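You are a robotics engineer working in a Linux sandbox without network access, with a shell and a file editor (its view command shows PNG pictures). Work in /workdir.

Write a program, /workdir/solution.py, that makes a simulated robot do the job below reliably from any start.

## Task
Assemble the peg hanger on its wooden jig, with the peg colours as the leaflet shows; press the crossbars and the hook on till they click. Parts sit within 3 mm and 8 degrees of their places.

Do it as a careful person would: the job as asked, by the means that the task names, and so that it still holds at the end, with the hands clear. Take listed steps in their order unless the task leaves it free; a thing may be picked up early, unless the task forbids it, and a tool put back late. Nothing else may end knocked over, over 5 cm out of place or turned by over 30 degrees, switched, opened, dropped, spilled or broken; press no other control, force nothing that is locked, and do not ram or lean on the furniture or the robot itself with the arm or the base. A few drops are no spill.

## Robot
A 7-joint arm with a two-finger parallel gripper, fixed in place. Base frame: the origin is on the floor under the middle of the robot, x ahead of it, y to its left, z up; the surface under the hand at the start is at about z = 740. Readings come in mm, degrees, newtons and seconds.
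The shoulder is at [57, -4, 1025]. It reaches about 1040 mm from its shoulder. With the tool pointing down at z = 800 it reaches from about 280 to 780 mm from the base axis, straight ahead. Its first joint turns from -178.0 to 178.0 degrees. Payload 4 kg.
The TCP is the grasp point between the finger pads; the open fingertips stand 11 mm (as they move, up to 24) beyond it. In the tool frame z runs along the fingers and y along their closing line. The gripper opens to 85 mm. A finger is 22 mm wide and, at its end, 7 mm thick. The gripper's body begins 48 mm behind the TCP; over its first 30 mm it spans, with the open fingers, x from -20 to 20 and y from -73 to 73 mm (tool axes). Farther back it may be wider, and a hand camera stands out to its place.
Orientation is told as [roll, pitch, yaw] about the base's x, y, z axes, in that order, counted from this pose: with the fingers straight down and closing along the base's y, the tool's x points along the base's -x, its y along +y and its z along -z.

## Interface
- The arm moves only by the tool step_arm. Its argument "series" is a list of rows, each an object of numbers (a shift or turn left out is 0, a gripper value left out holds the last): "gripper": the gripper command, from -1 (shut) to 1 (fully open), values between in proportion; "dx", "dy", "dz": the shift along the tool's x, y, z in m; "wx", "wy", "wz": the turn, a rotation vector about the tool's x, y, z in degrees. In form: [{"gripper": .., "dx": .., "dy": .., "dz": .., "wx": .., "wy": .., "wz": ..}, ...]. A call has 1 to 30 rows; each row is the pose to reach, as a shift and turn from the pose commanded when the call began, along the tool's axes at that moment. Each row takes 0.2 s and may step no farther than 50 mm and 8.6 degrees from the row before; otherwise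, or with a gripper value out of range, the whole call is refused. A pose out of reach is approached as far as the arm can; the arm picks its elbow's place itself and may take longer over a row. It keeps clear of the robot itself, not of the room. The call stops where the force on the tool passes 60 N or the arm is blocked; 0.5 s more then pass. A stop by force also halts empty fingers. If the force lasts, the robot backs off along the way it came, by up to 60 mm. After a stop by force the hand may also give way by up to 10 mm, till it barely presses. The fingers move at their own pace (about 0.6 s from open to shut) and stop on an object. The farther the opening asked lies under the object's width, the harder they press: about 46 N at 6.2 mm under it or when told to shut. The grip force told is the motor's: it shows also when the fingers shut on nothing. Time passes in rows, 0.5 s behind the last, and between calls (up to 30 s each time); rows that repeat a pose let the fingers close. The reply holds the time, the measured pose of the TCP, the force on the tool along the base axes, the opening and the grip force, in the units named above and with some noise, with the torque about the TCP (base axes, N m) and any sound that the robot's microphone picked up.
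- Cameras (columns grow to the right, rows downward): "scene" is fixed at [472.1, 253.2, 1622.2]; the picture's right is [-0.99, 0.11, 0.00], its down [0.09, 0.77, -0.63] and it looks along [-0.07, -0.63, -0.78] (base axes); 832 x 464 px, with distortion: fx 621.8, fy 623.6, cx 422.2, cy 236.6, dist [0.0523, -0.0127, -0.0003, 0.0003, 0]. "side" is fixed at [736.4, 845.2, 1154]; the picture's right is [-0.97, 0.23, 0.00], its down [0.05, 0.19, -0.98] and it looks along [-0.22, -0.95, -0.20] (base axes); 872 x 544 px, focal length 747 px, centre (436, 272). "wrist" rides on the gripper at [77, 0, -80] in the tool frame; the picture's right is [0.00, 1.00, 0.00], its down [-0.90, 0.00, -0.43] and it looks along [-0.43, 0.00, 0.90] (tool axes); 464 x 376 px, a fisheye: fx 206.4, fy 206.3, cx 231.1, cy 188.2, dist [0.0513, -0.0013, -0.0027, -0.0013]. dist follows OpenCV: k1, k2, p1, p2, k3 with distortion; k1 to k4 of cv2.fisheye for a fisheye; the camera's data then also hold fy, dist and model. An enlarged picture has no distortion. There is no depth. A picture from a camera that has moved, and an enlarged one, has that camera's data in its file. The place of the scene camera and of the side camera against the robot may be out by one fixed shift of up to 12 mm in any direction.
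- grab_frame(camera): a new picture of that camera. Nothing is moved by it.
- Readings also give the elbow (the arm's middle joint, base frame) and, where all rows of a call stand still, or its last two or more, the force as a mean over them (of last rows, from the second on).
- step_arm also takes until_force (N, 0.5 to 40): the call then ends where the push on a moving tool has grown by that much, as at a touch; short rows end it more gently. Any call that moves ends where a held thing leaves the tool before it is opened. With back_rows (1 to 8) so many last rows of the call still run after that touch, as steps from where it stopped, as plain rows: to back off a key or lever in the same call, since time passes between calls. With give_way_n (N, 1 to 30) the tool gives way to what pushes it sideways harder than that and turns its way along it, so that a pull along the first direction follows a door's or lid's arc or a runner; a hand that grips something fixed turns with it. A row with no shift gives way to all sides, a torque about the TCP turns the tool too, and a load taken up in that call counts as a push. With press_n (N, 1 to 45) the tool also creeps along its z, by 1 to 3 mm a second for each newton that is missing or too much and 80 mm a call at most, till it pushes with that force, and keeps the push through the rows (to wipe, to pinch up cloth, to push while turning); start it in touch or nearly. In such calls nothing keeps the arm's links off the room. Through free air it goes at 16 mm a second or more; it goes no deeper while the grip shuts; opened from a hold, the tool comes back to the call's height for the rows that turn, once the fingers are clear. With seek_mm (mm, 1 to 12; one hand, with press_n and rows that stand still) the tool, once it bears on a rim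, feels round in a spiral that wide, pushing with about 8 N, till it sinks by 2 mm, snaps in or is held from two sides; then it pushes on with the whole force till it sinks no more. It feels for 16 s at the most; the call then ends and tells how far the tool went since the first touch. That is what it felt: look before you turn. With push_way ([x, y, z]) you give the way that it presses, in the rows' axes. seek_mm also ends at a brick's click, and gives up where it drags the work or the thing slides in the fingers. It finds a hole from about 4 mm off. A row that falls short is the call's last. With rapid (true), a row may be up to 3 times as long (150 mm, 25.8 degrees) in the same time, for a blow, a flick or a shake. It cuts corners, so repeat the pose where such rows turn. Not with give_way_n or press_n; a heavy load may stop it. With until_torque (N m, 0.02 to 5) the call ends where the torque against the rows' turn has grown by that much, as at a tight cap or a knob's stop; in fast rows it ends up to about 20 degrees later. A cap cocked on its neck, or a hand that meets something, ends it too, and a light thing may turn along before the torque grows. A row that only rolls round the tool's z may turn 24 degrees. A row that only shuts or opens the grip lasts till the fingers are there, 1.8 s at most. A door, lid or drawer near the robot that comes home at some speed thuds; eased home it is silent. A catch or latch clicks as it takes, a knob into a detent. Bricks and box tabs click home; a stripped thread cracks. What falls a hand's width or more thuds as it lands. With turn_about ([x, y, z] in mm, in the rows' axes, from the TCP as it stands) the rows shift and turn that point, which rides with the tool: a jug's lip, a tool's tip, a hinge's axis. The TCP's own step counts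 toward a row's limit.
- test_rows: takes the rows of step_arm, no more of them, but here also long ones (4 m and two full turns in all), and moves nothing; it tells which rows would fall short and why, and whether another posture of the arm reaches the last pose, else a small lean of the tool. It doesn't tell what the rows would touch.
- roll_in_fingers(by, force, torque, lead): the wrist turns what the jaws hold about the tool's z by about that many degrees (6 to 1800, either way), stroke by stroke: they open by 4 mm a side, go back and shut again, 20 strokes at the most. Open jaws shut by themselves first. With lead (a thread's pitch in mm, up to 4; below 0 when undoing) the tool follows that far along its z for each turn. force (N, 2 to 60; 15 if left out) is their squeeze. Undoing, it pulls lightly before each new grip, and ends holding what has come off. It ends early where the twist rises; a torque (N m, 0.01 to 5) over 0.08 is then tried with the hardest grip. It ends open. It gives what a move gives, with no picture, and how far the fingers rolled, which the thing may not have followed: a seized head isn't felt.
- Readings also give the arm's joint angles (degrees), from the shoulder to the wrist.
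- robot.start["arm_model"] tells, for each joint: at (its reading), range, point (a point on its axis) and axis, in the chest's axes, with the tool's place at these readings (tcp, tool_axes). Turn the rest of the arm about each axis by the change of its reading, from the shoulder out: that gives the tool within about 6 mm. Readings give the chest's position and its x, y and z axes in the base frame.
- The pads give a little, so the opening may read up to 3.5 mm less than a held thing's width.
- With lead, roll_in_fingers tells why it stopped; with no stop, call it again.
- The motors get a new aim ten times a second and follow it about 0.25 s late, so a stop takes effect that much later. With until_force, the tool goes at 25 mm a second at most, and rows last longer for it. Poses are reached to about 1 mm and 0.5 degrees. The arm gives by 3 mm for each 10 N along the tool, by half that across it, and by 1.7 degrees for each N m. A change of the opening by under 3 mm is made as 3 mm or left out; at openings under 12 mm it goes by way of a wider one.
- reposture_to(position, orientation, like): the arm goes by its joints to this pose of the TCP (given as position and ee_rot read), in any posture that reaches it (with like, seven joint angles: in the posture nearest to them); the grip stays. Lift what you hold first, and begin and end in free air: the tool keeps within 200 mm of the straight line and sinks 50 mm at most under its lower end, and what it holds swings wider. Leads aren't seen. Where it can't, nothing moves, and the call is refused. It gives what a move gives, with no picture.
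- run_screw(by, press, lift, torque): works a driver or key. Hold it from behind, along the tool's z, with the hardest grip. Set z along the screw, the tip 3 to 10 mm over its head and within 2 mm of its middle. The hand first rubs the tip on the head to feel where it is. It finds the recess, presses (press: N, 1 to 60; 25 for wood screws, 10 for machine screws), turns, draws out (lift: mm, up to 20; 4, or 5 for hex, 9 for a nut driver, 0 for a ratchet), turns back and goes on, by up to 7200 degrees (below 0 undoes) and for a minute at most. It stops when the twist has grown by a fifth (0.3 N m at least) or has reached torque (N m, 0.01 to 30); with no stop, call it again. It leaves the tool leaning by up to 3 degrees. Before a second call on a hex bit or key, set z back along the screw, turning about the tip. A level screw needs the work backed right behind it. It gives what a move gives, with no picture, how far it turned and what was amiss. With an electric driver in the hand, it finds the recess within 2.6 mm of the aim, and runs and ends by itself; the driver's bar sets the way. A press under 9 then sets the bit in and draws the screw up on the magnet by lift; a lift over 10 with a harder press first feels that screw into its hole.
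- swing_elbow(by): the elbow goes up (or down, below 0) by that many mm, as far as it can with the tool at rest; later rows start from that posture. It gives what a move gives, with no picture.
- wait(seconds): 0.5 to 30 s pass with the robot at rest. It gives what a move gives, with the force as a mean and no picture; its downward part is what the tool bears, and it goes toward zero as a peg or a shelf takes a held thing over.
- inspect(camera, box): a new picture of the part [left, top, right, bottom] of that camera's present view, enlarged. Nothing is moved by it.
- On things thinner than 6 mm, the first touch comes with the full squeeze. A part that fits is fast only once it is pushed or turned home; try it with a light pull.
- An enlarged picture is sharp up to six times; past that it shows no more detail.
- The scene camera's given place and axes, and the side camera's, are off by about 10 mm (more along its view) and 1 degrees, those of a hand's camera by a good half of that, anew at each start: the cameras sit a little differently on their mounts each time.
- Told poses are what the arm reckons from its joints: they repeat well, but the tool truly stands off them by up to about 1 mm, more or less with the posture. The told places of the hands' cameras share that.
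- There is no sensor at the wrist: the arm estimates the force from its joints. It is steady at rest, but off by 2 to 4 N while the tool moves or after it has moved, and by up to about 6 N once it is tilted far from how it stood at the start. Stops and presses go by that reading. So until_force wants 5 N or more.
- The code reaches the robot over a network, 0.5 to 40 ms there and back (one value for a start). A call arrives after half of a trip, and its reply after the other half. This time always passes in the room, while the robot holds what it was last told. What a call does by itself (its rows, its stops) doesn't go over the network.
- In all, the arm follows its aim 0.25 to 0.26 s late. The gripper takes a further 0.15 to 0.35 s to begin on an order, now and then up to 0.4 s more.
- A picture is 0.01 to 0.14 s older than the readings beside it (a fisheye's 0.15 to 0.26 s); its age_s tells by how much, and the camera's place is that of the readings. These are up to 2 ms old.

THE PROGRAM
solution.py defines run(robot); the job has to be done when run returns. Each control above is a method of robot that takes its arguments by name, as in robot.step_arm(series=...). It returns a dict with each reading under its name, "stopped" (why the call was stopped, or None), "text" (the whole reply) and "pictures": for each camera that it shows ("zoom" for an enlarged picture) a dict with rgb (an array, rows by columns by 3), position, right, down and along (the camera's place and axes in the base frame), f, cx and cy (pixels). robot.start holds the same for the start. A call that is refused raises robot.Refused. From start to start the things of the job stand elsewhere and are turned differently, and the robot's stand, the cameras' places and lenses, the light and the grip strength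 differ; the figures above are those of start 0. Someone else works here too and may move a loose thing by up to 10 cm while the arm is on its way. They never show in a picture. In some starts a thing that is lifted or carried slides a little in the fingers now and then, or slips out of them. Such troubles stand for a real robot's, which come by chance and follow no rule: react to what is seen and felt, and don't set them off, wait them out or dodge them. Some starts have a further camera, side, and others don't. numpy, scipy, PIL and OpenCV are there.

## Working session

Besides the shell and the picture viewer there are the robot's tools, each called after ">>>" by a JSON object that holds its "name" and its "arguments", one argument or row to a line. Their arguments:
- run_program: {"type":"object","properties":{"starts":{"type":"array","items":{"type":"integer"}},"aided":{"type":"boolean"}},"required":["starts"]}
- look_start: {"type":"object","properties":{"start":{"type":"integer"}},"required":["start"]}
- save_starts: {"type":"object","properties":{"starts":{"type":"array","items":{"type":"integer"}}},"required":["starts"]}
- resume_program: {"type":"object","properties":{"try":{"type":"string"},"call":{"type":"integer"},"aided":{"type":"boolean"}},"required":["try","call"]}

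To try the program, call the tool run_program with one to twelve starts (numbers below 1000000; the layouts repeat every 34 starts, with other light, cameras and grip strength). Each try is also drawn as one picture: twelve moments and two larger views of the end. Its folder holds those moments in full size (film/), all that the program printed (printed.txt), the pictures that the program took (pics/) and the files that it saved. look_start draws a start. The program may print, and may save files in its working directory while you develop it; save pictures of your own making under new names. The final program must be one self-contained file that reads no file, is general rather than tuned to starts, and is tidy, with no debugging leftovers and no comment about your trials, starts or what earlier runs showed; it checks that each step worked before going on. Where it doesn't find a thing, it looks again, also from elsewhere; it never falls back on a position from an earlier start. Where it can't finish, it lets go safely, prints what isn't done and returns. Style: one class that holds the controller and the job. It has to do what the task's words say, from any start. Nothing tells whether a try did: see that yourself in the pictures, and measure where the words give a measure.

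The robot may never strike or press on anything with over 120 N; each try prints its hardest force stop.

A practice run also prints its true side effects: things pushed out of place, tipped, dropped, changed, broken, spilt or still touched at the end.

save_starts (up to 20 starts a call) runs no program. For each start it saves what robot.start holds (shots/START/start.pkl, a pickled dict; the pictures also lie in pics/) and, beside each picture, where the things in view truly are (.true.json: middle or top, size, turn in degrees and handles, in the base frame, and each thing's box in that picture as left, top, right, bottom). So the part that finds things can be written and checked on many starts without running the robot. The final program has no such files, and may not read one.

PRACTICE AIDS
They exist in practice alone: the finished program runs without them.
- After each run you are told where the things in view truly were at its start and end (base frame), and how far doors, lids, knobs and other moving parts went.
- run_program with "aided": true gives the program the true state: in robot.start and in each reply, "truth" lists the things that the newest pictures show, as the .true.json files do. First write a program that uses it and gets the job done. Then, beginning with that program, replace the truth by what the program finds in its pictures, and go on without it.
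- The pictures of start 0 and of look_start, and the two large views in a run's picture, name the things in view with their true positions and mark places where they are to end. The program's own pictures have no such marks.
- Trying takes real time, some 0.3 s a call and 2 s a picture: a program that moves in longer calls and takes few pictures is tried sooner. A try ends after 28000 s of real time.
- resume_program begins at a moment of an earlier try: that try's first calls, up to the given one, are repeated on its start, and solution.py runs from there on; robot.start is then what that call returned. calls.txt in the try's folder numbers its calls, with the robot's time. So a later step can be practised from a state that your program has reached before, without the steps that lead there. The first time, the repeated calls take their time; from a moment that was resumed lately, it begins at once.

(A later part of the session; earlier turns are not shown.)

```bash
cd /workdir && wc -l src/*.py && cat src/a_models.py
```

```text
  485 src/a_models.py
  189 src/b_move.py
  236 src/c_see.py
  231 src/d_survey.py
  151 src/e_plan.py
  451 src/f_handle.py
    4 src/z_end.py
 1747 total
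"""Assembles the peg hanger on its wooden jig.

The hand camera is calibrated on the jig, and every part is measured by fitting its outline to
the pictures: where it lies, how it sits in the fingers and where it has ended up.
Lengths are in mm, angles in degrees, poses are 4 x 4 matrices.
"""
import itertools
import re
from types import SimpleNamespace

import cv2
import numpy as np
from numpy.linalg import inv, norm
from scipy.ndimage import distance_transform_edt, gaussian_filter1d
from scipy.spatial.transform import Rotation

X, Y, Z = np.eye(3)


# ---------------------------------------------------------------------------------- geometry

def pose(at=(0, 0, 0), turn=(0, 0, 0)):
    """The pose with this origin and this rotation vector."""
    m = np.eye(4)
    m[:3, :3] = cv2.Rodrigues(np.radians(np.asarray(turn, float)))[0]
    m[:3, 3] = at
    return m


def frame(at, y, z):
    """The pose with this origin and z axis, and with its y axis as near to y as can be."""
    z = unit(z)
    x = unit(np.cross(y, z))
    m = pose(at)
    m[:3, :3] = np.column_stack([x, np.cross(z, x), z])
    return m


def unit(v):
    return np.asarray(v, float) / (norm(v) + 1e-12)


def apply(m, points):
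    return np.asarray(points, float) @ m[:3, :3].T + m[:3, 3]


def turn_of(m):
    return Rotation.from_matrix(m[:3, :3]).as_rotvec(degrees=True)


def nudged(m, step, pivot):
    """m shifted by step[:3] and turned by step[3:6] about the pivot."""
    return pose(pivot + step[:3], step[3:6]) @ pose(-pivot) @ m


def raised(m, height):
    return pose(Z * height) @ m


def backed(tool, distance):
    return tool @ pose(-Z * distance)


def upright(tool):
    return spun(tool[:3, 3], unit(np.cross(tool[:3, 2], -Z)) * slant(tool[:3, 2], -Z)) @ tool


def distance(a, b):
    return norm(a[:3, 3] - b[:3, 3])


def angle(a, b, about):
    return np.degrees(np.arctan2(np.cross(a, b) @ about, a @ b))


def slant(direction, reference=Z):
    return np.degrees(np.arccos(np.clip(direction @ reference, -1, 1)))


CORNERS = np.array(list(itertools.product((-1, 1), repeat=3)), float)


def block(x, y, z, bevel=0.0):
    """A box between these limits; a single number stands for plus and minus that much."""
    limits = np.array([(-v, v) if np.isscalar(v) else sorted(v) for v in (x, y, z)], float)
    half, place = np.diff(limits)[:, 0] / 2, pose(limits.mean(1))
    points = np.vstack([CORNERS * (half - bevel * (1 - axis)) for axis in (X, Y, Z)])
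    return SimpleNamespace(place=place, half=half, points=apply(place, np.unique(points, axis=0)))


def rod(start, end, radius, bevel=0.0):
    """A cylinder between two points of the xz plane."""
    start, end = np.array(start, float), np.array(end, float)
    place, reach = frame((start + end) / 2, Y, end - start), norm(end - start) / 2
    rings = {(radius, reach - bevel), (radius - bevel, reach)}
    points = [(r * np.cos(a), r * np.sin(a), side * h) for r, h in rings for side in (-1, 1)
              for a in np.radians(np.arange(0, 360, 15))]
    return SimpleNamespace(place=place, half=np.array([radius, radius, reach]),
                           points=apply(place, points))


def boxes(solids, m=np.eye(4), grow=0.0):
    """The solids' bounding boxes at pose m, a row each: middle, half sizes and the three axes."""
    rows = []
    for solid in solids:
        place = m @ solid.place
        rows.append(np.vstack([place[:3, 3], solid.half + grow, place[:3, :3].T]))
    return np.array(rows).reshape(-1, 5, 3)


NO_BOXES = boxes([])


def moved(m, rows):
    return np.concatenate([apply(m, rows[:, :1]), rows[:, 1:2], rows[:, 2:] @ m[:3, :3].T], 1)


def corners(rows):
    return rows[:, :1] + (CORNERS * rows[:, 1:2]) @ rows[:, 2:]


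def gap(first, second, most=25.0):
    """A lower bound of the distance between two sets of boxes; negative where they overlap."""
    spans = [np.einsum("ni,nij->nj", rows[:, 1], abs(rows[:, 2:])) for rows in (first, second)]
    apart = abs(first[:, None, 0] - second[None, :, 0]) - spans[0][:, None] - spans[1][None]
    i, j = np.nonzero(apart.max(2) < most)
    if not len(i):
        return most
    a, b = first[i], second[j]
    crossed = np.cross(a[:, 2:, None], b[:, None, 2:]).reshape(-1, 9, 3)
    axes = np.concatenate([a[:, 2:], b[:, 2:], crossed], 1)
    length = norm(axes, axis=2)
    room = abs(np.einsum("nkj,nj->nk", axes, a[:, 0] - b[:, 0]))
    for rows in (a, b):
        room -= np.einsum("nki,ni->nk", abs(axes @ rows[:, 2:].transpose(0, 2, 1)), rows[:, 1])
    room = np.where(length > 1e-3, room / np.maximum(length, 1e-3), -np.inf)
    return min(most, room.max(1).min())


def free_share(eye, points, rows):
    """For each point, the share of the way from the eye to it that lies before the first box."""
    shares = np.ones(len(points))
    for middle, half, axes in zip(rows[:, 0], rows[:, 1], rows[:, 2:]):
        start, way = (axes @ (eye - middle))[:, None], axes @ (points - eye).T + 1e-9
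        a, b = (-half[:, None] - start) / way, (half[:, None] - start) / way
        enter, leave = np.minimum(a, b).max(0), np.maximum(a, b).min(0)
        shares = np.where((enter < leave) & (enter > 0), np.minimum(shares, enter), shares)
    return shares


def grown(rows, margin):
    return rows + np.outer([0, 1, 0, 0, 0], np.full(3, margin))


def space(low, high, step=(2.5, 2.5, 4)):
    """A block of space, cut into cells."""
    return SimpleNamespace(origin=pose(low), step=np.array(step, float),
                           size=[int(n) + 1 for n in np.subtract(high, low) / step])


def plan_view(rows, area):
    """A map of the area, 1 where the boxes cover it and 0 elsewhere."""
    covered = np.zeros(area.size[1::-1], np.uint8)
    for box in corners(rows):
        cells = np.rint(apply(inv(area.origin), box)[:, :2] / area.step[:2]).astype(np.int32)
        cv2.fillConvexPoly(covered, cv2.convexHull(cells), 1)
    return covered


def shoved(points, walls, starts, ends, radius):
    """Foresees how a flat thing slides among walls when a round tip is led along each stroke.

    Places are cells of the map of the walls, written as complex numbers, and the thing is a set
    of points. Gives its shift and its turn for each stroke, both zero where it would jam.
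    """
    middle, inertia = points.mean(), points.var()
    down, right = distance_transform_edt(walls, return_indices=True)[1] - np.indices(walls.shape)
    shifts, turns, jammed = 0 * starts, 0 * starts.real, False
    for share in np.repeat(np.linspace(0, 1, 50), 3):
        arms = np.exp(1j * turns)[:, None] * (points - middle)
        spots = middle + shifts[:, None] + arms
        away = spots - (starts + share * (ends - starts))[:, None] + 1e-6
        pushes = looked_up(right + 1j * down, spots) + away * np.maximum(radius / abs(away) - 1, 0)
        hardest = np.arange(len(starts)), abs(pushes).argmax(1)
        push = pushes[hardest] + 1e-9
        moment = (arms[hardest].conj() * push).imag
        give = 1 / (1 + (moment / abs(push)) ** 2 / inertia)
        shifts, turns = shifts + give * push, turns + give * moment / inertia
        jammed |= abs(push) > 2.3
    return shifts * ~jammed, np.degrees(turns) * ~jammed


def looked_up(image, places):
    cells = np.rint([places.imag, places.real]).astype(int)
    return image[tuple(np.clip(cells, 0, len(image) - 1))]


# ---------------------------------------------------------------------------------- the robot

TOOL_DOWN = np.diag([-1.0, 1, -1, 1])
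MOUNT = frame((77, 0, -80), (-0.9029, 0, -0.4299), (-0.4299, 0, 0.9029))
HOME = pose((0, 190, 330), Z * 90) @ TOOL_DOWN
LOOKOUT = (400, 0, 330)
UPPER_ARM, FOREARM, HAND_LENGTH = 421.0, 314.5, 309.5
PAD_WIDTH = 22.0
TABLE_HEIGHT = 740.0
HOVER, REACH_IN, RELEASE = 70.0, 110.0, 8.0
TRIES, SETBACKS, STROKES = 10, 30, 3000
TILTS = (0, 4, -4, 10, -10, 20, -20, 32, -32, 42, -42, 48, -48, 54, -54, 60, -60)
LEANS = (0, -8, 8, -16, 16, -26, 26, -40, 40, -58, 58, -74, 74)
SQUARE = [(0, 0)]
TWISTED = [(skew, lean) for skew in (0, -15, 15, -30, 30) for lean in (0, -4, 4, -10, 10, -18, 18)]


def tip_reach(opening):
    """How far the fingertips stand beyond the TCP."""
    return np.sqrt(57.15 ** 2 - (opening / 2 - 5.5) ** 2) - 33.1


def finger_boxes(opening):
    tip, face = tip_reach(opening), opening / 2
    solids = [block(20, max(68, min(face + 46, 73)), (-82, -48))]
    for side in (-1, 1):
        for width, inner, outer, near, far in ((11, 0, 7.5, 0, 38), (8, 7.5, 14.5, 6, 40),
                                               (19.5, 0.5, 31, 38, 58), (19.5, 0.5, 46, 52, 72)):
            limits = side * (face + inner), side * min(face + outer, 73)
            solids.append(block(width, limits, (tip - far, tip - near)))
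    return boxes(solids)


HAND_BOXES = boxes([block(22, 46, (-105, -80)), block(41, 41, (-250, -102)),
                    block(58, 58, (-360, -250)), block((-58, -30), 18, (-124, -80)),
                    block((50, 107), 21, (-124, -79)), block((39, 90), 48, (-169, -139))])


# ---------------------------------------------------------------------------------- the things

def shape(name, colour, solids, on=(), off=(), rests=(), variants=(), sites=(), **traits):
    """What is known of a kind of thing.

    on and off are points that do and don't show its colour, rests the ways that it comes to lie,
    variants the poses that look alike from afar, and sites the places where it can be gripped.
    rims are points on the edges of its holes, each paired with a point inside the hole.
    entry and drop are the heights over its seat at which it enters and is let go. Fingertips
    that are straddle apart can press on it at the height of its shoulder.
    """
    points = np.vstack([solid.points for solid in solids])
    kind = SimpleNamespace(name=name, colour=colour, solids=solids, points=points,
                           boxes=boxes(solids), middle=(points.min(0) + points.max(0)) / 2,
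                           on=np.array(on, float), off=np.array(off, float), sites=sites,
                           rests=[pose(turn=turn) for turn in rests or [(0, 0, 0)]],
                           variants=[np.eye(4), *variants], likes=[np.eye(4), pose(turn=Z * 180)],
                           rims=np.zeros((0, 2, 3)), top_edges_only=False, clicks=False,
                           small=False, drop=0.0, push=0.0, straddle=10.0, riders=())
    vars(kind).update(traits)
    return kind


def site(at, across, width, depth, cost=0.0, spare=10.0, most_tilt=90):
    """A grip about a point: the closing line, and how far the pads reach down past the point."""
    return SimpleNamespace(at=np.array(at, float), across=unit(across), width=width, depth=depth,
                           cost=cost, opening=width + spare, most_tilt=most_tilt)


def gripping(m, grip):
    """The tool pose for a grip on a thing at m.

    A grip is a site taken either way round, with the hand tilted about the closing line and, in
    a tight place, turned askew or leaning sideways.
    """
    site, tilt = grip.site, np.radians(max(abs(grip.tilt), 0.01))
    sign = -1 if grip.tilt < 0 else 1
    upright = frame(apply(m, site.at), m[:3, :3] @ site.across * grip.side, -Z)
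    rise = max(0, (site.opening / 2 + 7.5) * np.sin(np.radians(abs(grip.lean))) - 0.5)
    upright = upright @ pose(-Z * rise, Z * grip.skew) @ pose(turn=X * grip.lean)
    chord = min(site.depth / (np.sin(tilt) * np.cos(tilt)), PAD_WIDTH / np.cos(tilt))
    corner = (-sign * (chord / 2 - site.depth * np.tan(tilt)), 0, site.depth)
    return (upright @ pose(corner, Y * grip.tilt)
            @ pose((sign * PAD_WIDTH / 2, 0, -tip_reach(site.width))))


def held_by(tool, m, site):
    """The pose in the tool's frame that a thing at m takes when the pads shut on the site."""
    m = inv(tool) @ m
    at, across = apply(m, site.at), m[:3, :3] @ site.across
    across *= np.sign(across[1])
    return pose(-Y * at[1]) @ spun(at, unit(np.cross(across, Y)) * slant(across, Y)) @ m


def rested(kind, m, floor):
    """The pose nearest to m in which the thing lies on a floor of that height."""
    ups = [m[:3, :3] @ turn[:3, :3] @ rest[2, :3] for rest in kind.rests for turn in kind.likes]
    up = min(ups, key=slant)
    m = spun(apply(m, kind.middle), unit(np.cross(up, Z)) * slant(up)) @ m
    return raised(m, floor - apply(m, kind.points)[:, 2].min())


def spun(about, turn):
    return pose(about, turn) @ pose(-np.array(about, float))


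def grid(xs, ys, zs):
    return list(itertools.product(xs, ys, zs))


BAR_PLACES = (75, 0, -75)
PEG_PLACES = (-68, -33, 33, 68)
CRADLE_FLOOR, SPINE_HEIGHT, BAR_HEIGHT, PEG_SHANK = 70.0, 10.0, 8.0, 57.0
BAR_REACH, POST = 85.0, 50.0

JIG = shape(
    "jig", "wood",
    [block(125.8, 60, (8, 8.1))]
    + [block((x - 7.9, x + 7.9), (y - 4.9, y + 4.9), (8, 80), 0.5)
       for x in BAR_PLACES for y in (-50.5, 50.5)]
    + [block((side * 98.6, side * 119.2), 12.4, (8, 77.8)) for side in (-1, 1)],
    on=grid(range(-115, 116, 46), (-52, 0, 52), [8]),
    off=grid(range(-115, 116, 46), (-72, 72), [8]) + grid((-140, 140), (-45, 0, 45), [8]))
JIG_BOXES = np.vstack([JIG.boxes[1:7], boxes(
    [block(126, 60, (0, 8)), block(11.5, 83, (0, 4.5))]
    + [block((side * 98.5, side * 119.3), 12.5, (8, CRADLE_FLOOR)) for side in (-1, 1)]
    + [block((side * 98.5, side * 119.3), (edge * 8.3, edge * 12.5), (CRADLE_FLOOR, 78))
       for side in (-1, 1) for edge in (-1, 1)])])

TABLE, HANGER = boxes([block(900, 900, (-50, 0))]), boxes([block(125, 90, (0, 100))])

SOCKETS = grid((-60, -20, 20, 60), (-40, 0, 40), [6])
RACK = shape(
    "rack", "pegs", [block((x - 8, x + 8), (y - 6, y + 6), (63, 72), 0.6) for x, y, _ in SOCKETS],
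    on=[(x, y, 70) for x, y, _ in SOCKETS], off=grid((-40, 0, 40), (-20, 20), [70]))
RACK_BOXES = boxes([block(80, (-100, 60), (0, 6))]
                   + [block((x - 9, x + 9), (y - 8, y + 8), (6, 31)) for x, y, _ in SOCKETS])

LEAFLET = shape(
    "leaflet", "white", [block(210, (-0.1, 0), (0, 305))],
    on=grid(np.linspace(-205, 205, 15), [0], [4.6]),
    off=grid(range(-200, 201, 50), [7], [0.6]) + grid((-216, -221, 216, 221), [0], [4.6]),
    rests=[(30, 0, 0)], middle=np.zeros(3))
PANEL_MIDDLE, PANEL_SCALE = np.array([-101, 0, 45]), 0.41

SPINE = shape(
    "spine", "teal",
    [block(115, 8, (0, SPINE_HEIGHT), 0.3), rod((0, 0, 17), (0, 0, 29), 2, 0.6)]
    + [block((x - 3, x + 3), 5, (9, 17.5), 0.6) for x in BAR_PLACES],
    on=grid(np.linspace(-110, 110, 12), [0], [8]),
    off=grid(range(-100, 101, 50), (-16, 16), [8]) + grid((-123, 123), (-3, 0, 3), [8]),
    rests=[(0, 0, 0), (90, 0, 0), (-90, 0, 0)],
    top_edges_only=True, entry=8.0,
    variants=[spun((0, 0, 7), X * roll) for roll in (90, -90)],
    sites=[site((x, 0, 5), Y, 16, 3, abs(x) / 8) for x in (0, -25, 25, -45, 45, -75, 75)]
    + [site((x, 0, 5), Z, SPINE_HEIGHT, 3, abs(x) / 8) for x in (-25, 25, -50, 50, -100, 100)])

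CROSSBAR = shape(
    "crossbar", "white", [block(85, 9.5, (0, BAR_HEIGHT))],
    on=grid((-80, 80, -56, 56, -46, 46, -21, 21, -12, 12), [0], [7]),
    off=grid(range(-70, 71, 35), (-16, 16), [7]) + grid((-92, 92, *PEG_PLACES), [0], [7]),
    rims=np.array([[(x + side * (half - inset), y, BAR_HEIGHT) for inset in (0, 1)]
                   for x, half in [(0, 6), *zip(PEG_PLACES, [4.6] * 4)]
                   for side in (-1, 1) for y in np.linspace(-3, 3, 6)]),
    rests=[(0, 0, 0), (90, 0, 0)], variants=[spun(Z * 4, X * roll) for roll in (30, -30, 90)],
    top_edges_only=True, entry=19.0, clicks=True, push=28.0, shoulder=BAR_HEIGHT,
    sites=[site((x, 0, 4), Y, 19, 2, abs(x) / 2) for x in (0, -20, 20, -50, 50, -74, 74, -82, 82)]
    + [site((x, 0, 4), Z, BAR_HEIGHT, 2, abs(x) / 2) for x in (0, -50, 50, -80, 80)])


def peg_shape(colour):
    shank = block(5.2, 4, (0, PEG_SHANK + 1))
    shank.points = np.array(grid((-5.2, 5.2), (-4, 4), (6, PEG_SHANK + 1))
                            + grid((-3.1, 3.1), (-4, 4), [0]))
    return shape(
        colour + " peg", colour, [block(8, 6, (PEG_SHANK, 66), 0.7), shank],
        on=grid([0], [0], (62, 30, 54, 46, 20, 10, 38)),
        off=grid((-14, 14), [0], [62]) + grid([0], (-13, 13), [62]) + [Z * 73, Z * -6],
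        rests=[(0, 0, 0), (-88, 0, 0), (0, 87, 0)], small=True,
        entry=PEG_SHANK, drop=20.0, straddle=0.0, shoulder=66.0,
        variants=[spun((0, 0, 33), Z * turn) for turn in (90, 45, -45)]
        + [spun((0, 0, 33), 180 * unit(axis)) for axis in (X, X + Y)],
        sites=[site(Z * 61.5, Y, 12, 14.5, 0, 9, 20), site(Z * 61.5, X, 16, 14.5, 10, 9, 20),
               site(Z * 61.5, Y, 12, 6.5, 22, 9), site(Z * 61.5, X, 16, 4.5, 24, 9),
               site(Z * 61.5, Y, 12, 2.5, 35, 9, 20), site(Z * 33, Z, 66, 3, 60, 10, 10)]
        + [site(Z * z, across, width, 3, 40, 12, 32) for z in (12, 26, 40)
           for across, width in ((Y, 8), (X, 10.4))])


RING, RING_RADIUS, WIRE_RADIUS = Z * 51.5, 18.0, 3.0


def ring_ray(degrees):
    return X * np.sin(np.radians(degrees)) + Z * np.cos(np.radians(degrees))


WIRE = [Z * 17, Z * 27] + [RING + RING_RADIUS * ring_ray(a) for a in np.linspace(-115, 110, 8)]
HOOK = shape(
    "hook", "teal",
    [rod((0, 0, 0), (0, 0, 18), 8, 0.3)]
    + [rod(a, b, WIRE_RADIUS) for a, b in zip(WIRE, WIRE[1:])],
    on=[Z * 9, WIRE[5], Z * 3, Z * 15, (WIRE[1] + WIRE[2]) / 2] + WIRE[1:],
    off=[RING, RING + 8 * Z, RING - 8 * X, Z * -7, Z * 80, (13, 0, 29), (-14, 0, 23)],
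    rests=[(0, 0, 0), (95, 0, 0), (-95, 0, 0)], likes=[np.eye(4)], entry=11.0, clicks=True,
    small=True, push=48.0,
    sites=[site(Z * 10, X, 16, 6), site(Z * 17, X, 16, 7, 2), site(Z * 24, Y, 6, 4.5, 0, 16)]
    + [site((0, y, 10), X, 16, 3, 25 + 12 * abs(y), 8, 10) for y in (0, -1.5, 1.5)]
    + [site(RING + 15.6 * ring_ray(a), ring_ray(a), 11, depth, 50 - 4 * depth, 8, 32)
       for a in range(-75, 76, 15) for depth in (2.6, 3.4, 4.2)])
PEGS = {colour: peg_shape(colour) for colour in ("red", "yellow", "blue")}
PARTS = {kind.name: (kind, count) for kind, count
         in [(CROSSBAR, 3), (SPINE, 1), (HOOK, 1)] + [(peg, 4) for peg in PEGS.values()]}


def hanger_shape(spine, riders):
    """The spine with the parts that ride on it; pegs slide up when it is set on the table."""
    kind = SimpleNamespace(**vars(SPINE))
    kind.riders, kind.likes, kind.variants = riders, [np.eye(4)], [np.eye(4)]
    kind.rests, kind.sites = SPINE.rests[:1], [site((x, 0, 5), Y, 16, 3) for x in (-37.5, 37.5)]
    kind.on = np.array(grid((-108, 108, -95, 95, -52, 52, -38, 38, -24, 24), [0], [8]), float)
    kind.off = np.array(grid((-100, -38, 38, 100), (-16, 16), [8]) + grid((-123, 123), [0], [8]))
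    for rider in riders:
        m = inv(spine.pose) @ rider.pose
        if rider.kind.drop:
            kind.boxes = np.vstack([kind.boxes, boxes([block(12, 10, (0, 66 - m[2, 3]))], m)])
        else:
            kind.boxes = np.vstack([kind.boxes, moved(m, rider.kind.boxes)])
            kind.points = np.vstack([kind.points, apply(m, rider.kind.points)])
    return kind


# How far a pose may be off, in shifts and turns, for a thing that lies flat and for any other.
RESTING, LOOSE = (4, 4, 0.05, 0.1, 0.1, 5), (3, 3, 2, 5, 5, 5)
SEATED, IN_JIG = (0.5, 0.5, 3, 1, 1, 3), (1.5, 1.5, 0.05, 0.1, 0.1, 0.6)
IN_FINGERS, SLID = (0.7, 0.5, 2, 0.5, 0.8, 0.7), (4, 0.5, 4, 2, 8, 2)
GAUGED, STANDING = (0.7, 0.5, 0.03, 0.3, 0.3, 0.7), (1, 1, 0.05, 1, 1, 3)


def Thing(kind, m, spread):
    return SimpleNamespace(kind=kind, pose=m, spread=spread, seated=False)


def Step(kind, seat, on):
    return SimpleNamespace(kind=kind, seat=seat, on=on, thing=None, tries=0)


def cheapest_first(options):
    return sorted(options, key=lambda option: option.cost)


def middle_of(thing):
    return apply(thing.pose, thing.kind.middle)


def room_to_hanger(thing):
    return gap(moved(thing.pose, thing.kind.boxes), HANGER)


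def white_balance(rgb):
    """The gains that take out colour cast and dimness, if the brightest thing in view is white."""
    pixels = rgb.reshape(-1, 3)
    pixels = pixels[pixels.max(1) < 250]
    level = pixels.min(1)
    white = np.median(pixels[level >= np.percentile(level, 92)], axis=0)
    return np.float32(np.clip(white.mean() / white, 0.8, 1.25) * np.clip(195 / white.mean(), 0.9, 2))


def colour_map(rgb, colour):
    """How much each pixel looks like that colour, from 0 to 1."""
    if colour == "pegs":
        return np.max([colour_map(rgb, name) for name in PEGS], axis=0)
    r, g, b = cv2.split(cv2.GaussianBlur(rgb, (0, 0), 0.7))
    top = np.maximum(np.maximum(r, g), b) + 12
    if colour == "white":
        low = np.minimum(np.minimum(r, g), b)
        return np.clip((low / max(np.percentile(low, 99), 150) - 0.35) / 0.45, 0, 1)
    if colour == "wood":
        return np.clip((g - b - abs(r + b - 2 * g) / 2 - 8) / 20, 0, 1)
    lead, low, high = {
        "teal": (np.minimum(g, b) - r - abs(g - b), 0.12, 0.36),
        "red": (r - np.maximum(g, b) - 1.5 * abs(g - b), 0.08, 0.26),
        "yellow": (g - b - 1.3 * abs(r - g), 0.04, 0.18),
        "blue": (b - np.maximum(r, g), 0.08, 0.26),
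        "brown": (r - b, 0.10, 0.22)}[colour]
    return np.clip((lead / top - low) / (high - low), 0, 1)


class Trouble(Exception):
    """A step did not go as planned."""
```

```bash
cd /workdir && cat src/b_move.py src/c_see.py
```

```text
class Assembler:
    """The controller of the arm, and the job that it does.

    Poses are kept in the jig's frame: its origin is on the table under the middle of the jig,
    x runs to the left along the spine and y toward the robot.
    """

    def __init__(self, robot):
        self.robot, self.mount, self.balance = robot, MOUNT, np.ones(3, np.float32)
        self.origin = pose(Z * TABLE_HEIGHT)
        joints = robot.start["arm_model"]["point"]
        self.shoulder = np.add(robot.start["chest position"], (*joints[0][:2], joints[1][2]))
        self.fixtures, self.things, self.failed_grips = {}, [], []
        self.table = self.leaflet = self.rack = self.hanger = self.held = self.grip = None
        self.clicked, self.held_width, self.idle_push = False, 0.0, 0.0
        self.random = np.random.default_rng(0)
        self.note(robot.start)
        self.aim = self.tool

    # ------------------------------------------------------------------------------ moving

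    def note(self, reply):
        """Takes over the readings of a reply."""
        tool = pose(reply["position"])
        tool[:3, :3] = Rotation.from_euler("xyz", reply["ee_rot"], degrees=True).as_matrix()
        self.tool = inv(self.origin) @ tool @ TOOL_DOWN
        self.joints, self.opening = reply["joint angles"], reply["opening"]
        self.push = reply["wrist_force"][2]
        for sound in re.findall("snap|click|pop", str(reply.get("heard"))):
            self.clicked = sound != "pop"
        return reply["stopped"]

    def step(self, poses, opening=None, **options):
        """Leads the tool through the poses; tells why it was stopped, if it was.

        Rows count from the pose last commanded, which is kept track of as the aim.
        """
        for first in range(0, len(poses), 24):
            rows = []
            for m in poses[first:first + 24]:
                local = inv(self.aim) @ m
                values = [*local[:3, 3] / 1000, *turn_of(local)]
                rows.append(dict(zip(("dx", "dy", "dz", "wx", "wy", "wz"), map(float, values))))
                if opening is not None:
                    rows[-1]["gripper"] = float(np.clip(opening / 42.5 - 1, -1, 1))
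            stopped, self.aim = self.note(self.robot.step_arm(series=rows, **options)), m
            if stopped or distance(self.tool, m) > 45:
                self.aim = self.tool
                return stopped or "out of reach"
        return None

    def move(self, poses, opening=None):
        """Moves through free air and learns from where the arm comes to rest.

        A large error is a lasting offset of the aim, a small one mostly the joints' friction.
        """
        stopped = self.step(poses + poses[-1:] * 2, opening)
        if stopped:
            raise Trouble(f"the arm was stopped on its way ({stopped})")
        error = np.append(self.tool[:3, 3] - self.aim[:3, 3], turn_of(self.tool @ inv(self.aim)))
        gains = np.clip(abs(error) / (1.6, 1.6, 1.6, 1, 1, 1), 0.35, 1)
        self.aim, self.idle_push = nudged(self.aim, gains * error, self.aim[:3, 3]), self.push

    def posture(self, tool):
        """The arm at a tool pose, elbow up: its bearing and span, and the wrist's three joints."""
        tool = self.origin @ tool
        line = tool[:3, 3] - tool[:3, 2] * HAND_LENGTH - self.shoulder
        span = norm(line)
        along = (UPPER_ARM ** 2 - FOREARM ** 2 + span ** 2) / (2 * span)
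        up = unit(Z * span ** 2 - line * line[2]) * np.sqrt(max(UPPER_ARM ** 2 - along ** 2, 0))
        forearm = unit(line * (1 - along / span) - up)
        bend_axis = forearm @ tool[:3, :2]
        return SimpleNamespace(bearing=np.degrees(np.arctan2(line[1], line[0])), span=span,
                               twist=slant(unit(np.cross(forearm, tool[:3, 2])), unit(np.cross(Z, line))),
                               bend=slant(forearm, tool[:3, 2]),
                               roll=np.degrees(np.arctan2(bend_axis[1], bend_axis[0])))

    def reaches(self, tool):
        arm = self.posture(tool)
        return arm.span < 727 and arm.twist < 100 and 27 < arm.bend < 112 and abs(arm.roll) < 165

    def drawn_in(self, tool):
        """The tool pose, shifted toward the robot as far as the arm needs."""
        inward = unit((apply(inv(self.origin), self.shoulder) - tool[:3, 3]) * (1, 1, 0))
        while self.posture(tool).span > 720 and norm((self.origin @ tool)[:2, 3]) > 350:
            tool = pose(inward * 10) @ tool
        return tool

    def line(self, start, end, stride=42.0):
        """Poses from start to end, turning the way round that the last joint allows."""
        leans = [unit(np.cross(-Z, m[:3, 2])) * slant(m[:3, 2], -Z) for m in (start, end)]
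        yaws = [angle(Y, (pose(turn=-lean) @ m)[:3, 1], Z) for lean, m in zip(leans, (start, end))]
        arms = [self.posture(m) for m in (start, end)]
        turn = yaws[1] - yaws[0]
        allowed = arms[1].roll + arms[1].bearing - arms[0].roll - arms[0].bearing
        if norm(turn_of(inv(start) @ end)) < 10:
            allowed = 0
        turn += 360 * round((allowed - turn) / 360)
        count = max(distance(start, end) / stride,
                    (abs(turn) + norm(leans[1] - leans[0])) / min(7.0, stride / 3))
        return [pose(start[:3, 3] * (1 - t) + end[:3, 3] * t, leans[0] * (1 - t) + leans[1] * t)
                @ pose(turn=Z * (yaws[0] + turn * t)) @ TOOL_DOWN
                for t in np.linspace(0, 1, int(count) + 2)[1:]]

    def obstacles(self, *but):
        things = [moved(thing.pose, thing.kind.boxes) for thing in self.things
                  if not any(thing is other for other in (self.held, *but))]
        return np.vstack([NO_BOXES, *self.fixtures.values(), *things])

    def body(self, opening):
        """The hand with what it holds, as boxes in the tool's frame."""
        held = moved(self.grip, self.held.kind.boxes) if self.held else NO_BOXES
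        return np.vstack([HAND_BOXES, finger_boxes(opening), held])

    def travel(self, target, opening=None):
        """Takes the hand up, over everything and down to a pose in free air."""
        body, obstacles = self.body(max(self.opening, opening or 0)), self.obstacles()
        headroom = 15 + max([95] + [apply(thing.pose, thing.kind.points)[:, 2].max()
                                    for thing in self.things if thing is not self.held])

        def aloft(tool, shift=(0, 0, 0)):
            lowest = corners(moved(tool, body))[..., 2].min()
            return self.drawn_in(pose(shift) @ raised(tool, max(0, headroom - lowest)))

        def path(stops, stride):
            return [m for a, b in zip([self.aim] + stops, stops) if not np.allclose(a, b)
                    for m in self.line(a, b, stride)]

        def room(poses):
            return min([12] + [gap(moved(m, body), obstacles) for m in poses])

        def merit(stops):
            poses = path(stops, 18)
            return min(enough, room(poses)) - 4 * any(self.posture(m).bend < 25 for m in poses)

        if distance(self.aim, target) < 3 and norm(turn_of(inv(self.aim) @ target)) < 3:
            return self.move([target], opening)
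        if gap(moved(target, self.body(opening or self.opening)), obstacles) < -2:
            raise Trouble("no room for the hand")
        if self.awkward() and distance(self.aim, HOME) > 10:
            self.move(path([aloft(self.aim), pose(HOME[:3, 3] - self.aim[:3, 3]) @ self.aim], 42))
            self.straighten(HOME)
        up, over = aloft(self.aim), aloft(target)
        routes = [[up, over, target]] + [
            [up, aloft(upright(up), shift), aloft(upright(over), shift), over, target]
            for shift in ((0, 0, 0), (0, 0, 40), (0, 70, 20), (0, 150, 50), (80, 150, 50))]
        enough = room([self.aim, target]) - 1
        route = max(routes, key=merit)
        if room(path(route, 18)) < min(enough, 1):
            raise Trouble("no free way for the hand")
        self.move(path(route, 42) + [target], opening)
        if distance(self.tool, target) > 2:
            self.settle(target)

    def settle(self, target, tolerance=2.0):
        """Moves straight to a pose nearby, and again if the error is beyond the tolerance."""
        for _ in range(3):
            self.move(self.line(self.aim, target, 20))
            if distance(self.tool, target) + norm(turn_of(inv(self.tool) @ target)) < tolerance:
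                return
        if distance(self.tool, target) > max(2.5, tolerance):
            raise Trouble("the arm does not reach its aim")

    def feel(self, *legs):
        """Moves slowly along legs, each a pose and a stride; tells whether something was met."""
        poses = [self.aim]
        for target, stride in legs:
            poses += self.line(poses[-1], target, stride)
        stopped = self.step(poses[1:] + [target] * 2, until_force=8)
        return bool(stopped) or distance(self.tool, target) > 2.2

    def set_fingers(self, opening):
        self.step([self.aim] * 3, opening)

    def awkward(self):
        """Whether the elbow has swung far aside or the wrist has flipped over."""
        return (abs(self.joints[2]) > 60 or min(self.joints[1], self.joints[5]) < 0
                or abs(self.joints[6] - self.posture(self.tool).roll) > 70)

    def straighten(self, target):
        """Goes to a pose in free air by the joints, into the plain posture."""
        arm, goal = self.posture(target), self.origin @ target @ TOOL_DOWN
        self.note(self.robot.reposture_to(
            position=goal[:3, 3].tolist(),
            orientation=Rotation.from_matrix(goal[:3, :3]).as_euler("xyz", degrees=True).tolist(),
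            like=[float(v) for v in (arm.bearing, 25, 0, 70, 0, arm.bend, arm.roll)]))
        self.aim = self.tool

    # ------------------------------------------------------------------------------ seeing

    def view_of(self, picture, on_hand=True):
        """A picture with its camera; a hand picture keeps the pose of the tool instead."""
        camera = inv(self.origin) @ frame(picture["position"], picture["down"], picture["along"])
        view = SimpleNamespace(rgb=picture["rgb"] * self.balance, f=picture["f"], maps={},
                               centre=np.array([picture["cx"], picture["cy"]]), camera=camera,
                               tool=None, opening=self.opening)
        if on_hand:
            view.tool = camera @ inv(MOUNT)
            view.tool[:3, 3] = self.tool[:3, 3]
        return view

    def camera_of(self, view):
        return view.camera if view.tool is None else view.tool @ self.mount

    @staticmethod
    def pixels(view, seen):
        """Where points given in the camera's frame fall in the picture."""
        return seen[..., :2] / np.maximum(seen[..., 2:], 1) * view.f + view.centre

    @staticmethod
    def coloured(view, colour):
        if colour not in view.maps:
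            view.maps[colour] = colour_map(view.rgb, colour)
        return view.maps[colour]

    def look(self, points, margin=8.0):
        """An enlarged hand picture that takes in these points and a margin round them."""
        lens = self.robot.start["pictures"]["wrist"]
        height, width = lens["rgb"].shape[:2]
        points = (np.asarray(points)[:, None] + CORNERS * margin).reshape(-1, 3)
        seen = apply(inv(self.tool @ self.mount), points)
        off_axis = np.maximum(norm(seen[:, :2], axis=1), 1e-6)
        theta = np.minimum(np.arctan2(off_axis, seen[:, 2]), np.radians(50))
        spots = seen[:, :2] * (lens["f"] * theta * (1 + lens["dist"][0] * theta ** 2)
                               / off_axis)[:, None] + (lens["cx"], lens["cy"])
        middle, half = (spots.min(0) + spots.max(0)) / 2, np.maximum(np.ptp(spots, axis=0) / 2, 30)
        box = np.clip([*(middle - half), *(middle + half)], 0, [width, height] * 2)
        reply = self.robot.inspect(camera="wrist", box=[int(v) for v in box])
        return self.view_of(reply["pictures"]["zoom"])

    def outline(self, kind, m, view, screens):
        """Points on the thing's visible outline, their pixels and their outward directions."""
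        camera = self.camera_of(view)
        to_camera = inv(camera) @ m
        pieces = []
        for solid in kind.solids:
            points, seen = solid.points, apply(to_camera, solid.points)
            if seen[:, 2].min() < 20:
                continue
            spots = self.pixels(view, seen)
            order = cv2.convexHull(spots.astype(np.float32), returnPoints=False)[:, 0]
            sides = np.roll(spots[order], -1, 0) - spots[order]
            lengths = norm(sides, axis=1) + 1e-9
            outward = sides[:, ::-1] * (1, -1) / lengths[:, None]
            marks = np.arange(1.0, lengths.sum(), max(4.0, lengths.sum() / 400))
            side = np.searchsorted(np.cumsum(lengths), marks)
            if kind.top_edges_only:
                axis = abs(m[2, :3]).argmax()
                on_top = (points[order, axis] - solid.place[axis, 3]) * m[2, axis] > 0
                wanted = (on_top & np.roll(on_top, -1))[side]
                marks, side = marks[wanted], side[wanted]
            share = ((marks - np.cumsum(lengths)[side]) / lengths[side] + 1)[:, None]
            samples = points[order][side] * (1 - share) + points[np.roll(order, -1)][side] * share
            pieces.append((samples, outward[side], outward, (outward * spots[order]).sum(1)))
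        if not pieces:
            return np.zeros((0, 3)), np.zeros((0, 2)), np.zeros((0, 2))
        points, normals = (np.vstack([piece[k] for piece in pieces]) for k in (0, 1))
        spots = self.pixels(view, apply(to_camera, points))
        outer = np.all([((spots + 2 * normals) @ outward.T - offsets).max(1) > 0
                        for _, _, outward, offsets in pieces], axis=0)
        rims = apply(to_camera, kind.rims)
        near = np.diff(norm(rims, axis=2))[:, 0] > 0.04
        ways = np.diff(self.pixels(view, rims[near]), axis=1)[:, 0]
        points = np.vstack([points[outer], kind.rims[near, 0]])
        normals = np.vstack([normals[outer], ways / norm(ways, axis=1, keepdims=True)])
        spots = self.pixels(view, apply(to_camera, points))
        keep = ((spots > 4) & (spots < np.array(view.rgb.shape[1::-1]) - 5)).all(1)
        if view.tool is not None:
            screens = np.vstack([screens, moved(view.tool, finger_boxes(view.opening))])
            _, y, z = apply(inv(view.tool) @ m, points).T  # Between the fingers it is too dark.
            keep &= (abs(y) > view.opening / 2 + 4) | (z > tip_reach(view.opening) - 10)
        screens = np.vstack([screens, moved(m, kind.boxes[len(kind.solids):])])
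        eye, places = camera[:3, 3], apply(m, points)
        keep &= (1 - free_share(eye, places, screens)) * norm(places - eye, axis=1) < 2.5
        if kind is CROSSBAR:  # White doesn't show in front of the leaflet.
            leaflet = grown(self.fixtures["leaflet"][:1], 6)
            keep &= free_share(eye, eye + 5 * (places - eye), leaflet) == 1
        return points[keep], spots[keep], normals[keep]

    def edges(self, view, colour, spots, normals, reach):
        """Looks across an outline for the edge where the colour ends; gives offset and success."""
        steps = np.arange(-reach - 4, reach + 4.1, 0.5, dtype=np.float32)
        across = spots[:, None] + normals[:, None] * steps[:, None]
        along = (normals[:, ::-1] * (1, -1))[:, None]

        def profile(image):
            return sum(cv2.remap(image, (across + k * along).astype(np.float32), None,
                                 cv2.INTER_LINEAR, borderMode=cv2.BORDER_REPLICATE)
                       for k in (-1.5, 0, 1.5)) / 3

        slope = 2 * norm(gaussian_filter1d(profile(view.rgb), 1.6, axis=1, order=1), axis=2)
        share = profile(self.coloured(view, colour))
        drop = share[:, 2:-14] - share[:, 14:-2]
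        before, peak, after = slope[:, 7:-9], slope[:, 8:-8], slope[:, 9:-7]
        is_edge = (peak >= before) & (peak > after) & (peak > 3) & (drop > 0.15)
        merit = is_edge * np.sqrt(peak) * drop * (1 - 0.5 * abs(steps[8:-8]) / reach)
        best = np.arange(len(spots)), merit.argmax(1)
        bend = np.minimum(before[best] - 2 * peak[best] + after[best], -1e-6)
        return steps[8:-8][best[1]] + (before[best] - after[best]) / (4 * bend), merit[best] > 0

    def fit(self, kind, guess, views, spread, screens, reach=5.0, axes=np.eye(4), calibrate=False):
        """Fits the thing's outline to the views; gives its pose and how well they bear it out.

        That support is the share of the outline that lies on edges, in the weakest direction.
        spread tells how far the guess may be off, in shifts and turns along the given axes.
        With calibrate, the camera's place on the hand is fitted too.
        """
        local, mount = inv(axes) @ guess, self.mount
        pivot = apply(local, kind.middle)
        spread = np.array([*spread, 0.3] + [6, 6, 6, 0.7, 0.7, 0.7] * calibrate, float)

        def place(x):
            if calibrate:
                self.mount = mount @ pose(x[7:10], x[10:])
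            return axes @ nudged(local, x, pivot)

        def misses(x, found):
            m = place(x)
            return np.concatenate([
                ((self.pixels(view, apply(inv(self.camera_of(view)) @ m, points)) - targets)
                 * normals).sum(1) + x[6] for view, points, targets, normals, _ in found])

        x, support = np.zeros(len(spread)), 0.0
        for span in np.geomspace(reach, 0.6, 3 + int(np.log2(reach))):
            m, found, total = place(x), [], 2 * np.eye(2)
            for view in views:
                points, spots, normals = self.outline(kind, m, view, screens)
                if len(points) < 8:
                    continue
                scale = view.f / np.median(apply(inv(self.camera_of(view)) @ m, points)[:, 2])
                offsets, good = self.edges(view, kind.colour, spots, normals,
                                           int(max(3, span * scale)))
                targets = spots + normals * offsets[:, None]
                found.append((view, points[good], targets[good], normals[good],
                              np.full(good.sum(), max(scale, 2.5))))
                total += normals.T @ normals
            if sum(len(entry[1]) for entry in found) < 15:
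                return place(np.zeros(len(spread))), 0.0
            scales = np.concatenate([entry[4] for entry in found])
            for width in (span / 2, span / 4, span / 4):
                miss = misses(x, found)
                slopes = np.column_stack([(misses(x + 0.01 * step, found) - miss) / 0.01
                                          for step in np.eye(len(x))])
                weights = 1 / (1 + (miss / scales / width) ** 2) / (0.4 * scales) ** 2
                x -= np.linalg.solve((slopes.T * weights) @ slopes + np.diag(spread ** -2),
                                     (slopes.T * weights) @ miss + x / spread ** 2)
            borne = np.vstack([entry[3] for entry in found])[abs(misses(x, found)) < 0.5 * scales]
            support = np.linalg.eigvals(inv(total) @ (borne.T @ borne + 1.3 * np.eye(2))).real.min()
        return place(x), support

    def screen(self, views, screens, decoys=NO_BOXES):
        """Notes for each pixel the height below which the screens hide what lies there.

        Pixels that show a decoy, which has the colour that is sought, tell nothing at all.
        """
        for view in views:
            camera, size = self.camera_of(view), view.rgb.shape[1::-1]
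            columns, rows = np.meshgrid(*(np.linspace(1, n - 2, n // 3) for n in size))
            rays = np.dstack([(np.dstack([columns, rows]) - view.centre) / view.f, rows * 0 + 1])
            eye, ends = camera[:3, 3], apply(camera, 3000 * rays.reshape(-1, 3))
            hand = NO_BOXES if view.tool is None else moved(view.tool, self.body(view.opening))
            shares = free_share(eye, ends, grown(np.vstack([screens, hand]), 1.5))
            heights = np.where(shares < 1, eye[2] + shares * (ends[:, 2] - eye[2]), -100)
            heights[free_share(eye, ends, grown(decoys, 1.5)) < 1] = 1000
            view.floor = cv2.resize(np.float32(heights.reshape(rows.shape)), size,
                                    interpolation=cv2.INTER_NEAREST)

    def evidence(self, views, colour, area):
        """For each cell of an area, the share of the views reaching it that show that colour."""
        votes, voters = np.zeros((2, *area.size[::-1]), np.float32)
        for view in views:
            lens = np.array([[view.f, 0, view.centre[0]], [0, view.f, view.centre[1]], [0, 0, 1]])
            cells = lens @ (inv(self.camera_of(view)) @ area.origin)[:3] * (*area.step, 1)
            for level in range(area.size[2]):
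                clear = np.float32(view.floor < area.origin[2, 3] + level * area.step[2] + 4)
                plane = np.column_stack([cells[:, :2], cells[:, 3] + level * cells[:, 2]])
                for layer, total in ((self.coloured(view, colour) * clear, votes), (clear, voters)):
                    total[level] += cv2.warpPerspective(layer, plane, tuple(area.size[:2]),
                                                        flags=cv2.INTER_LINEAR | cv2.WARP_INVERSE_MAP)
        return votes / np.maximum(voters, min(len(views), 1.6))

    @staticmethod
    def best_match(kind, volume, area, turns):
        """The pose at which the thing's colour pattern fits the evidence best, and its score.

        turns lists orientations, each with a handicap; lying on the table earns a small bonus.
        """
        cells = np.argwhere(volume > 0.55)[:, ::-1]
        cells = cells[::max(1, len(cells) // 30000)]
        limit = np.array(area.size) - 1

        def sample(spots):
            inside = np.clip(spots, 0, limit)
            return volume[inside[..., 2], inside[..., 1], inside[..., 0]]

        best = -1.0, None
        for turn, handicap in turns:
            on, off = (np.rint(apply(turn, points - kind.on[0]) / area.step).astype(int)
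                       for points in (kind.on, kind.off))
            left = cells[sample(cells + on[1]) > 0.3]
            left = left[sample(left + on[-1]) > 0.2]
            if not len(left):
                continue
            scores = (sample(left[:, None] + on).mean(1) - 0.7 * sample(left[:, None] + off).mean(1)
                      - handicap)
            lowest = left[:, 2] * area.step[2] + apply(turn, kind.points - kind.on[0])[:, 2].min()
            scores -= 0.06 * (lowest > 9) + 0.03 * np.maximum(-lowest - 4, 0)
            k = scores.argmax()
            if scores[k] > best[0]:
                best = scores[k], area.origin @ pose(left[k] * area.step) @ turn @ pose(-kind.on[0])
        return best

    @staticmethod
    def turns_of(kind, leans=(0,)):
        """The orientations in which to search for a thing."""
        long_axis = np.eye(3)[np.ptp(kind.points, axis=0).argmax()]
        turns = []
        for rest in kind.rests:
            hinge = unit(np.cross(apply(rest, long_axis), Z))
            for lean in leans if hinge.any() else (0,):
                turns += [(pose(turn=Z * yaw) @ pose(turn=hinge * lean) @ rest, 0.08 * (lean != 0))
                          for yaw in range(0, 360, 5)]
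        return turns
```

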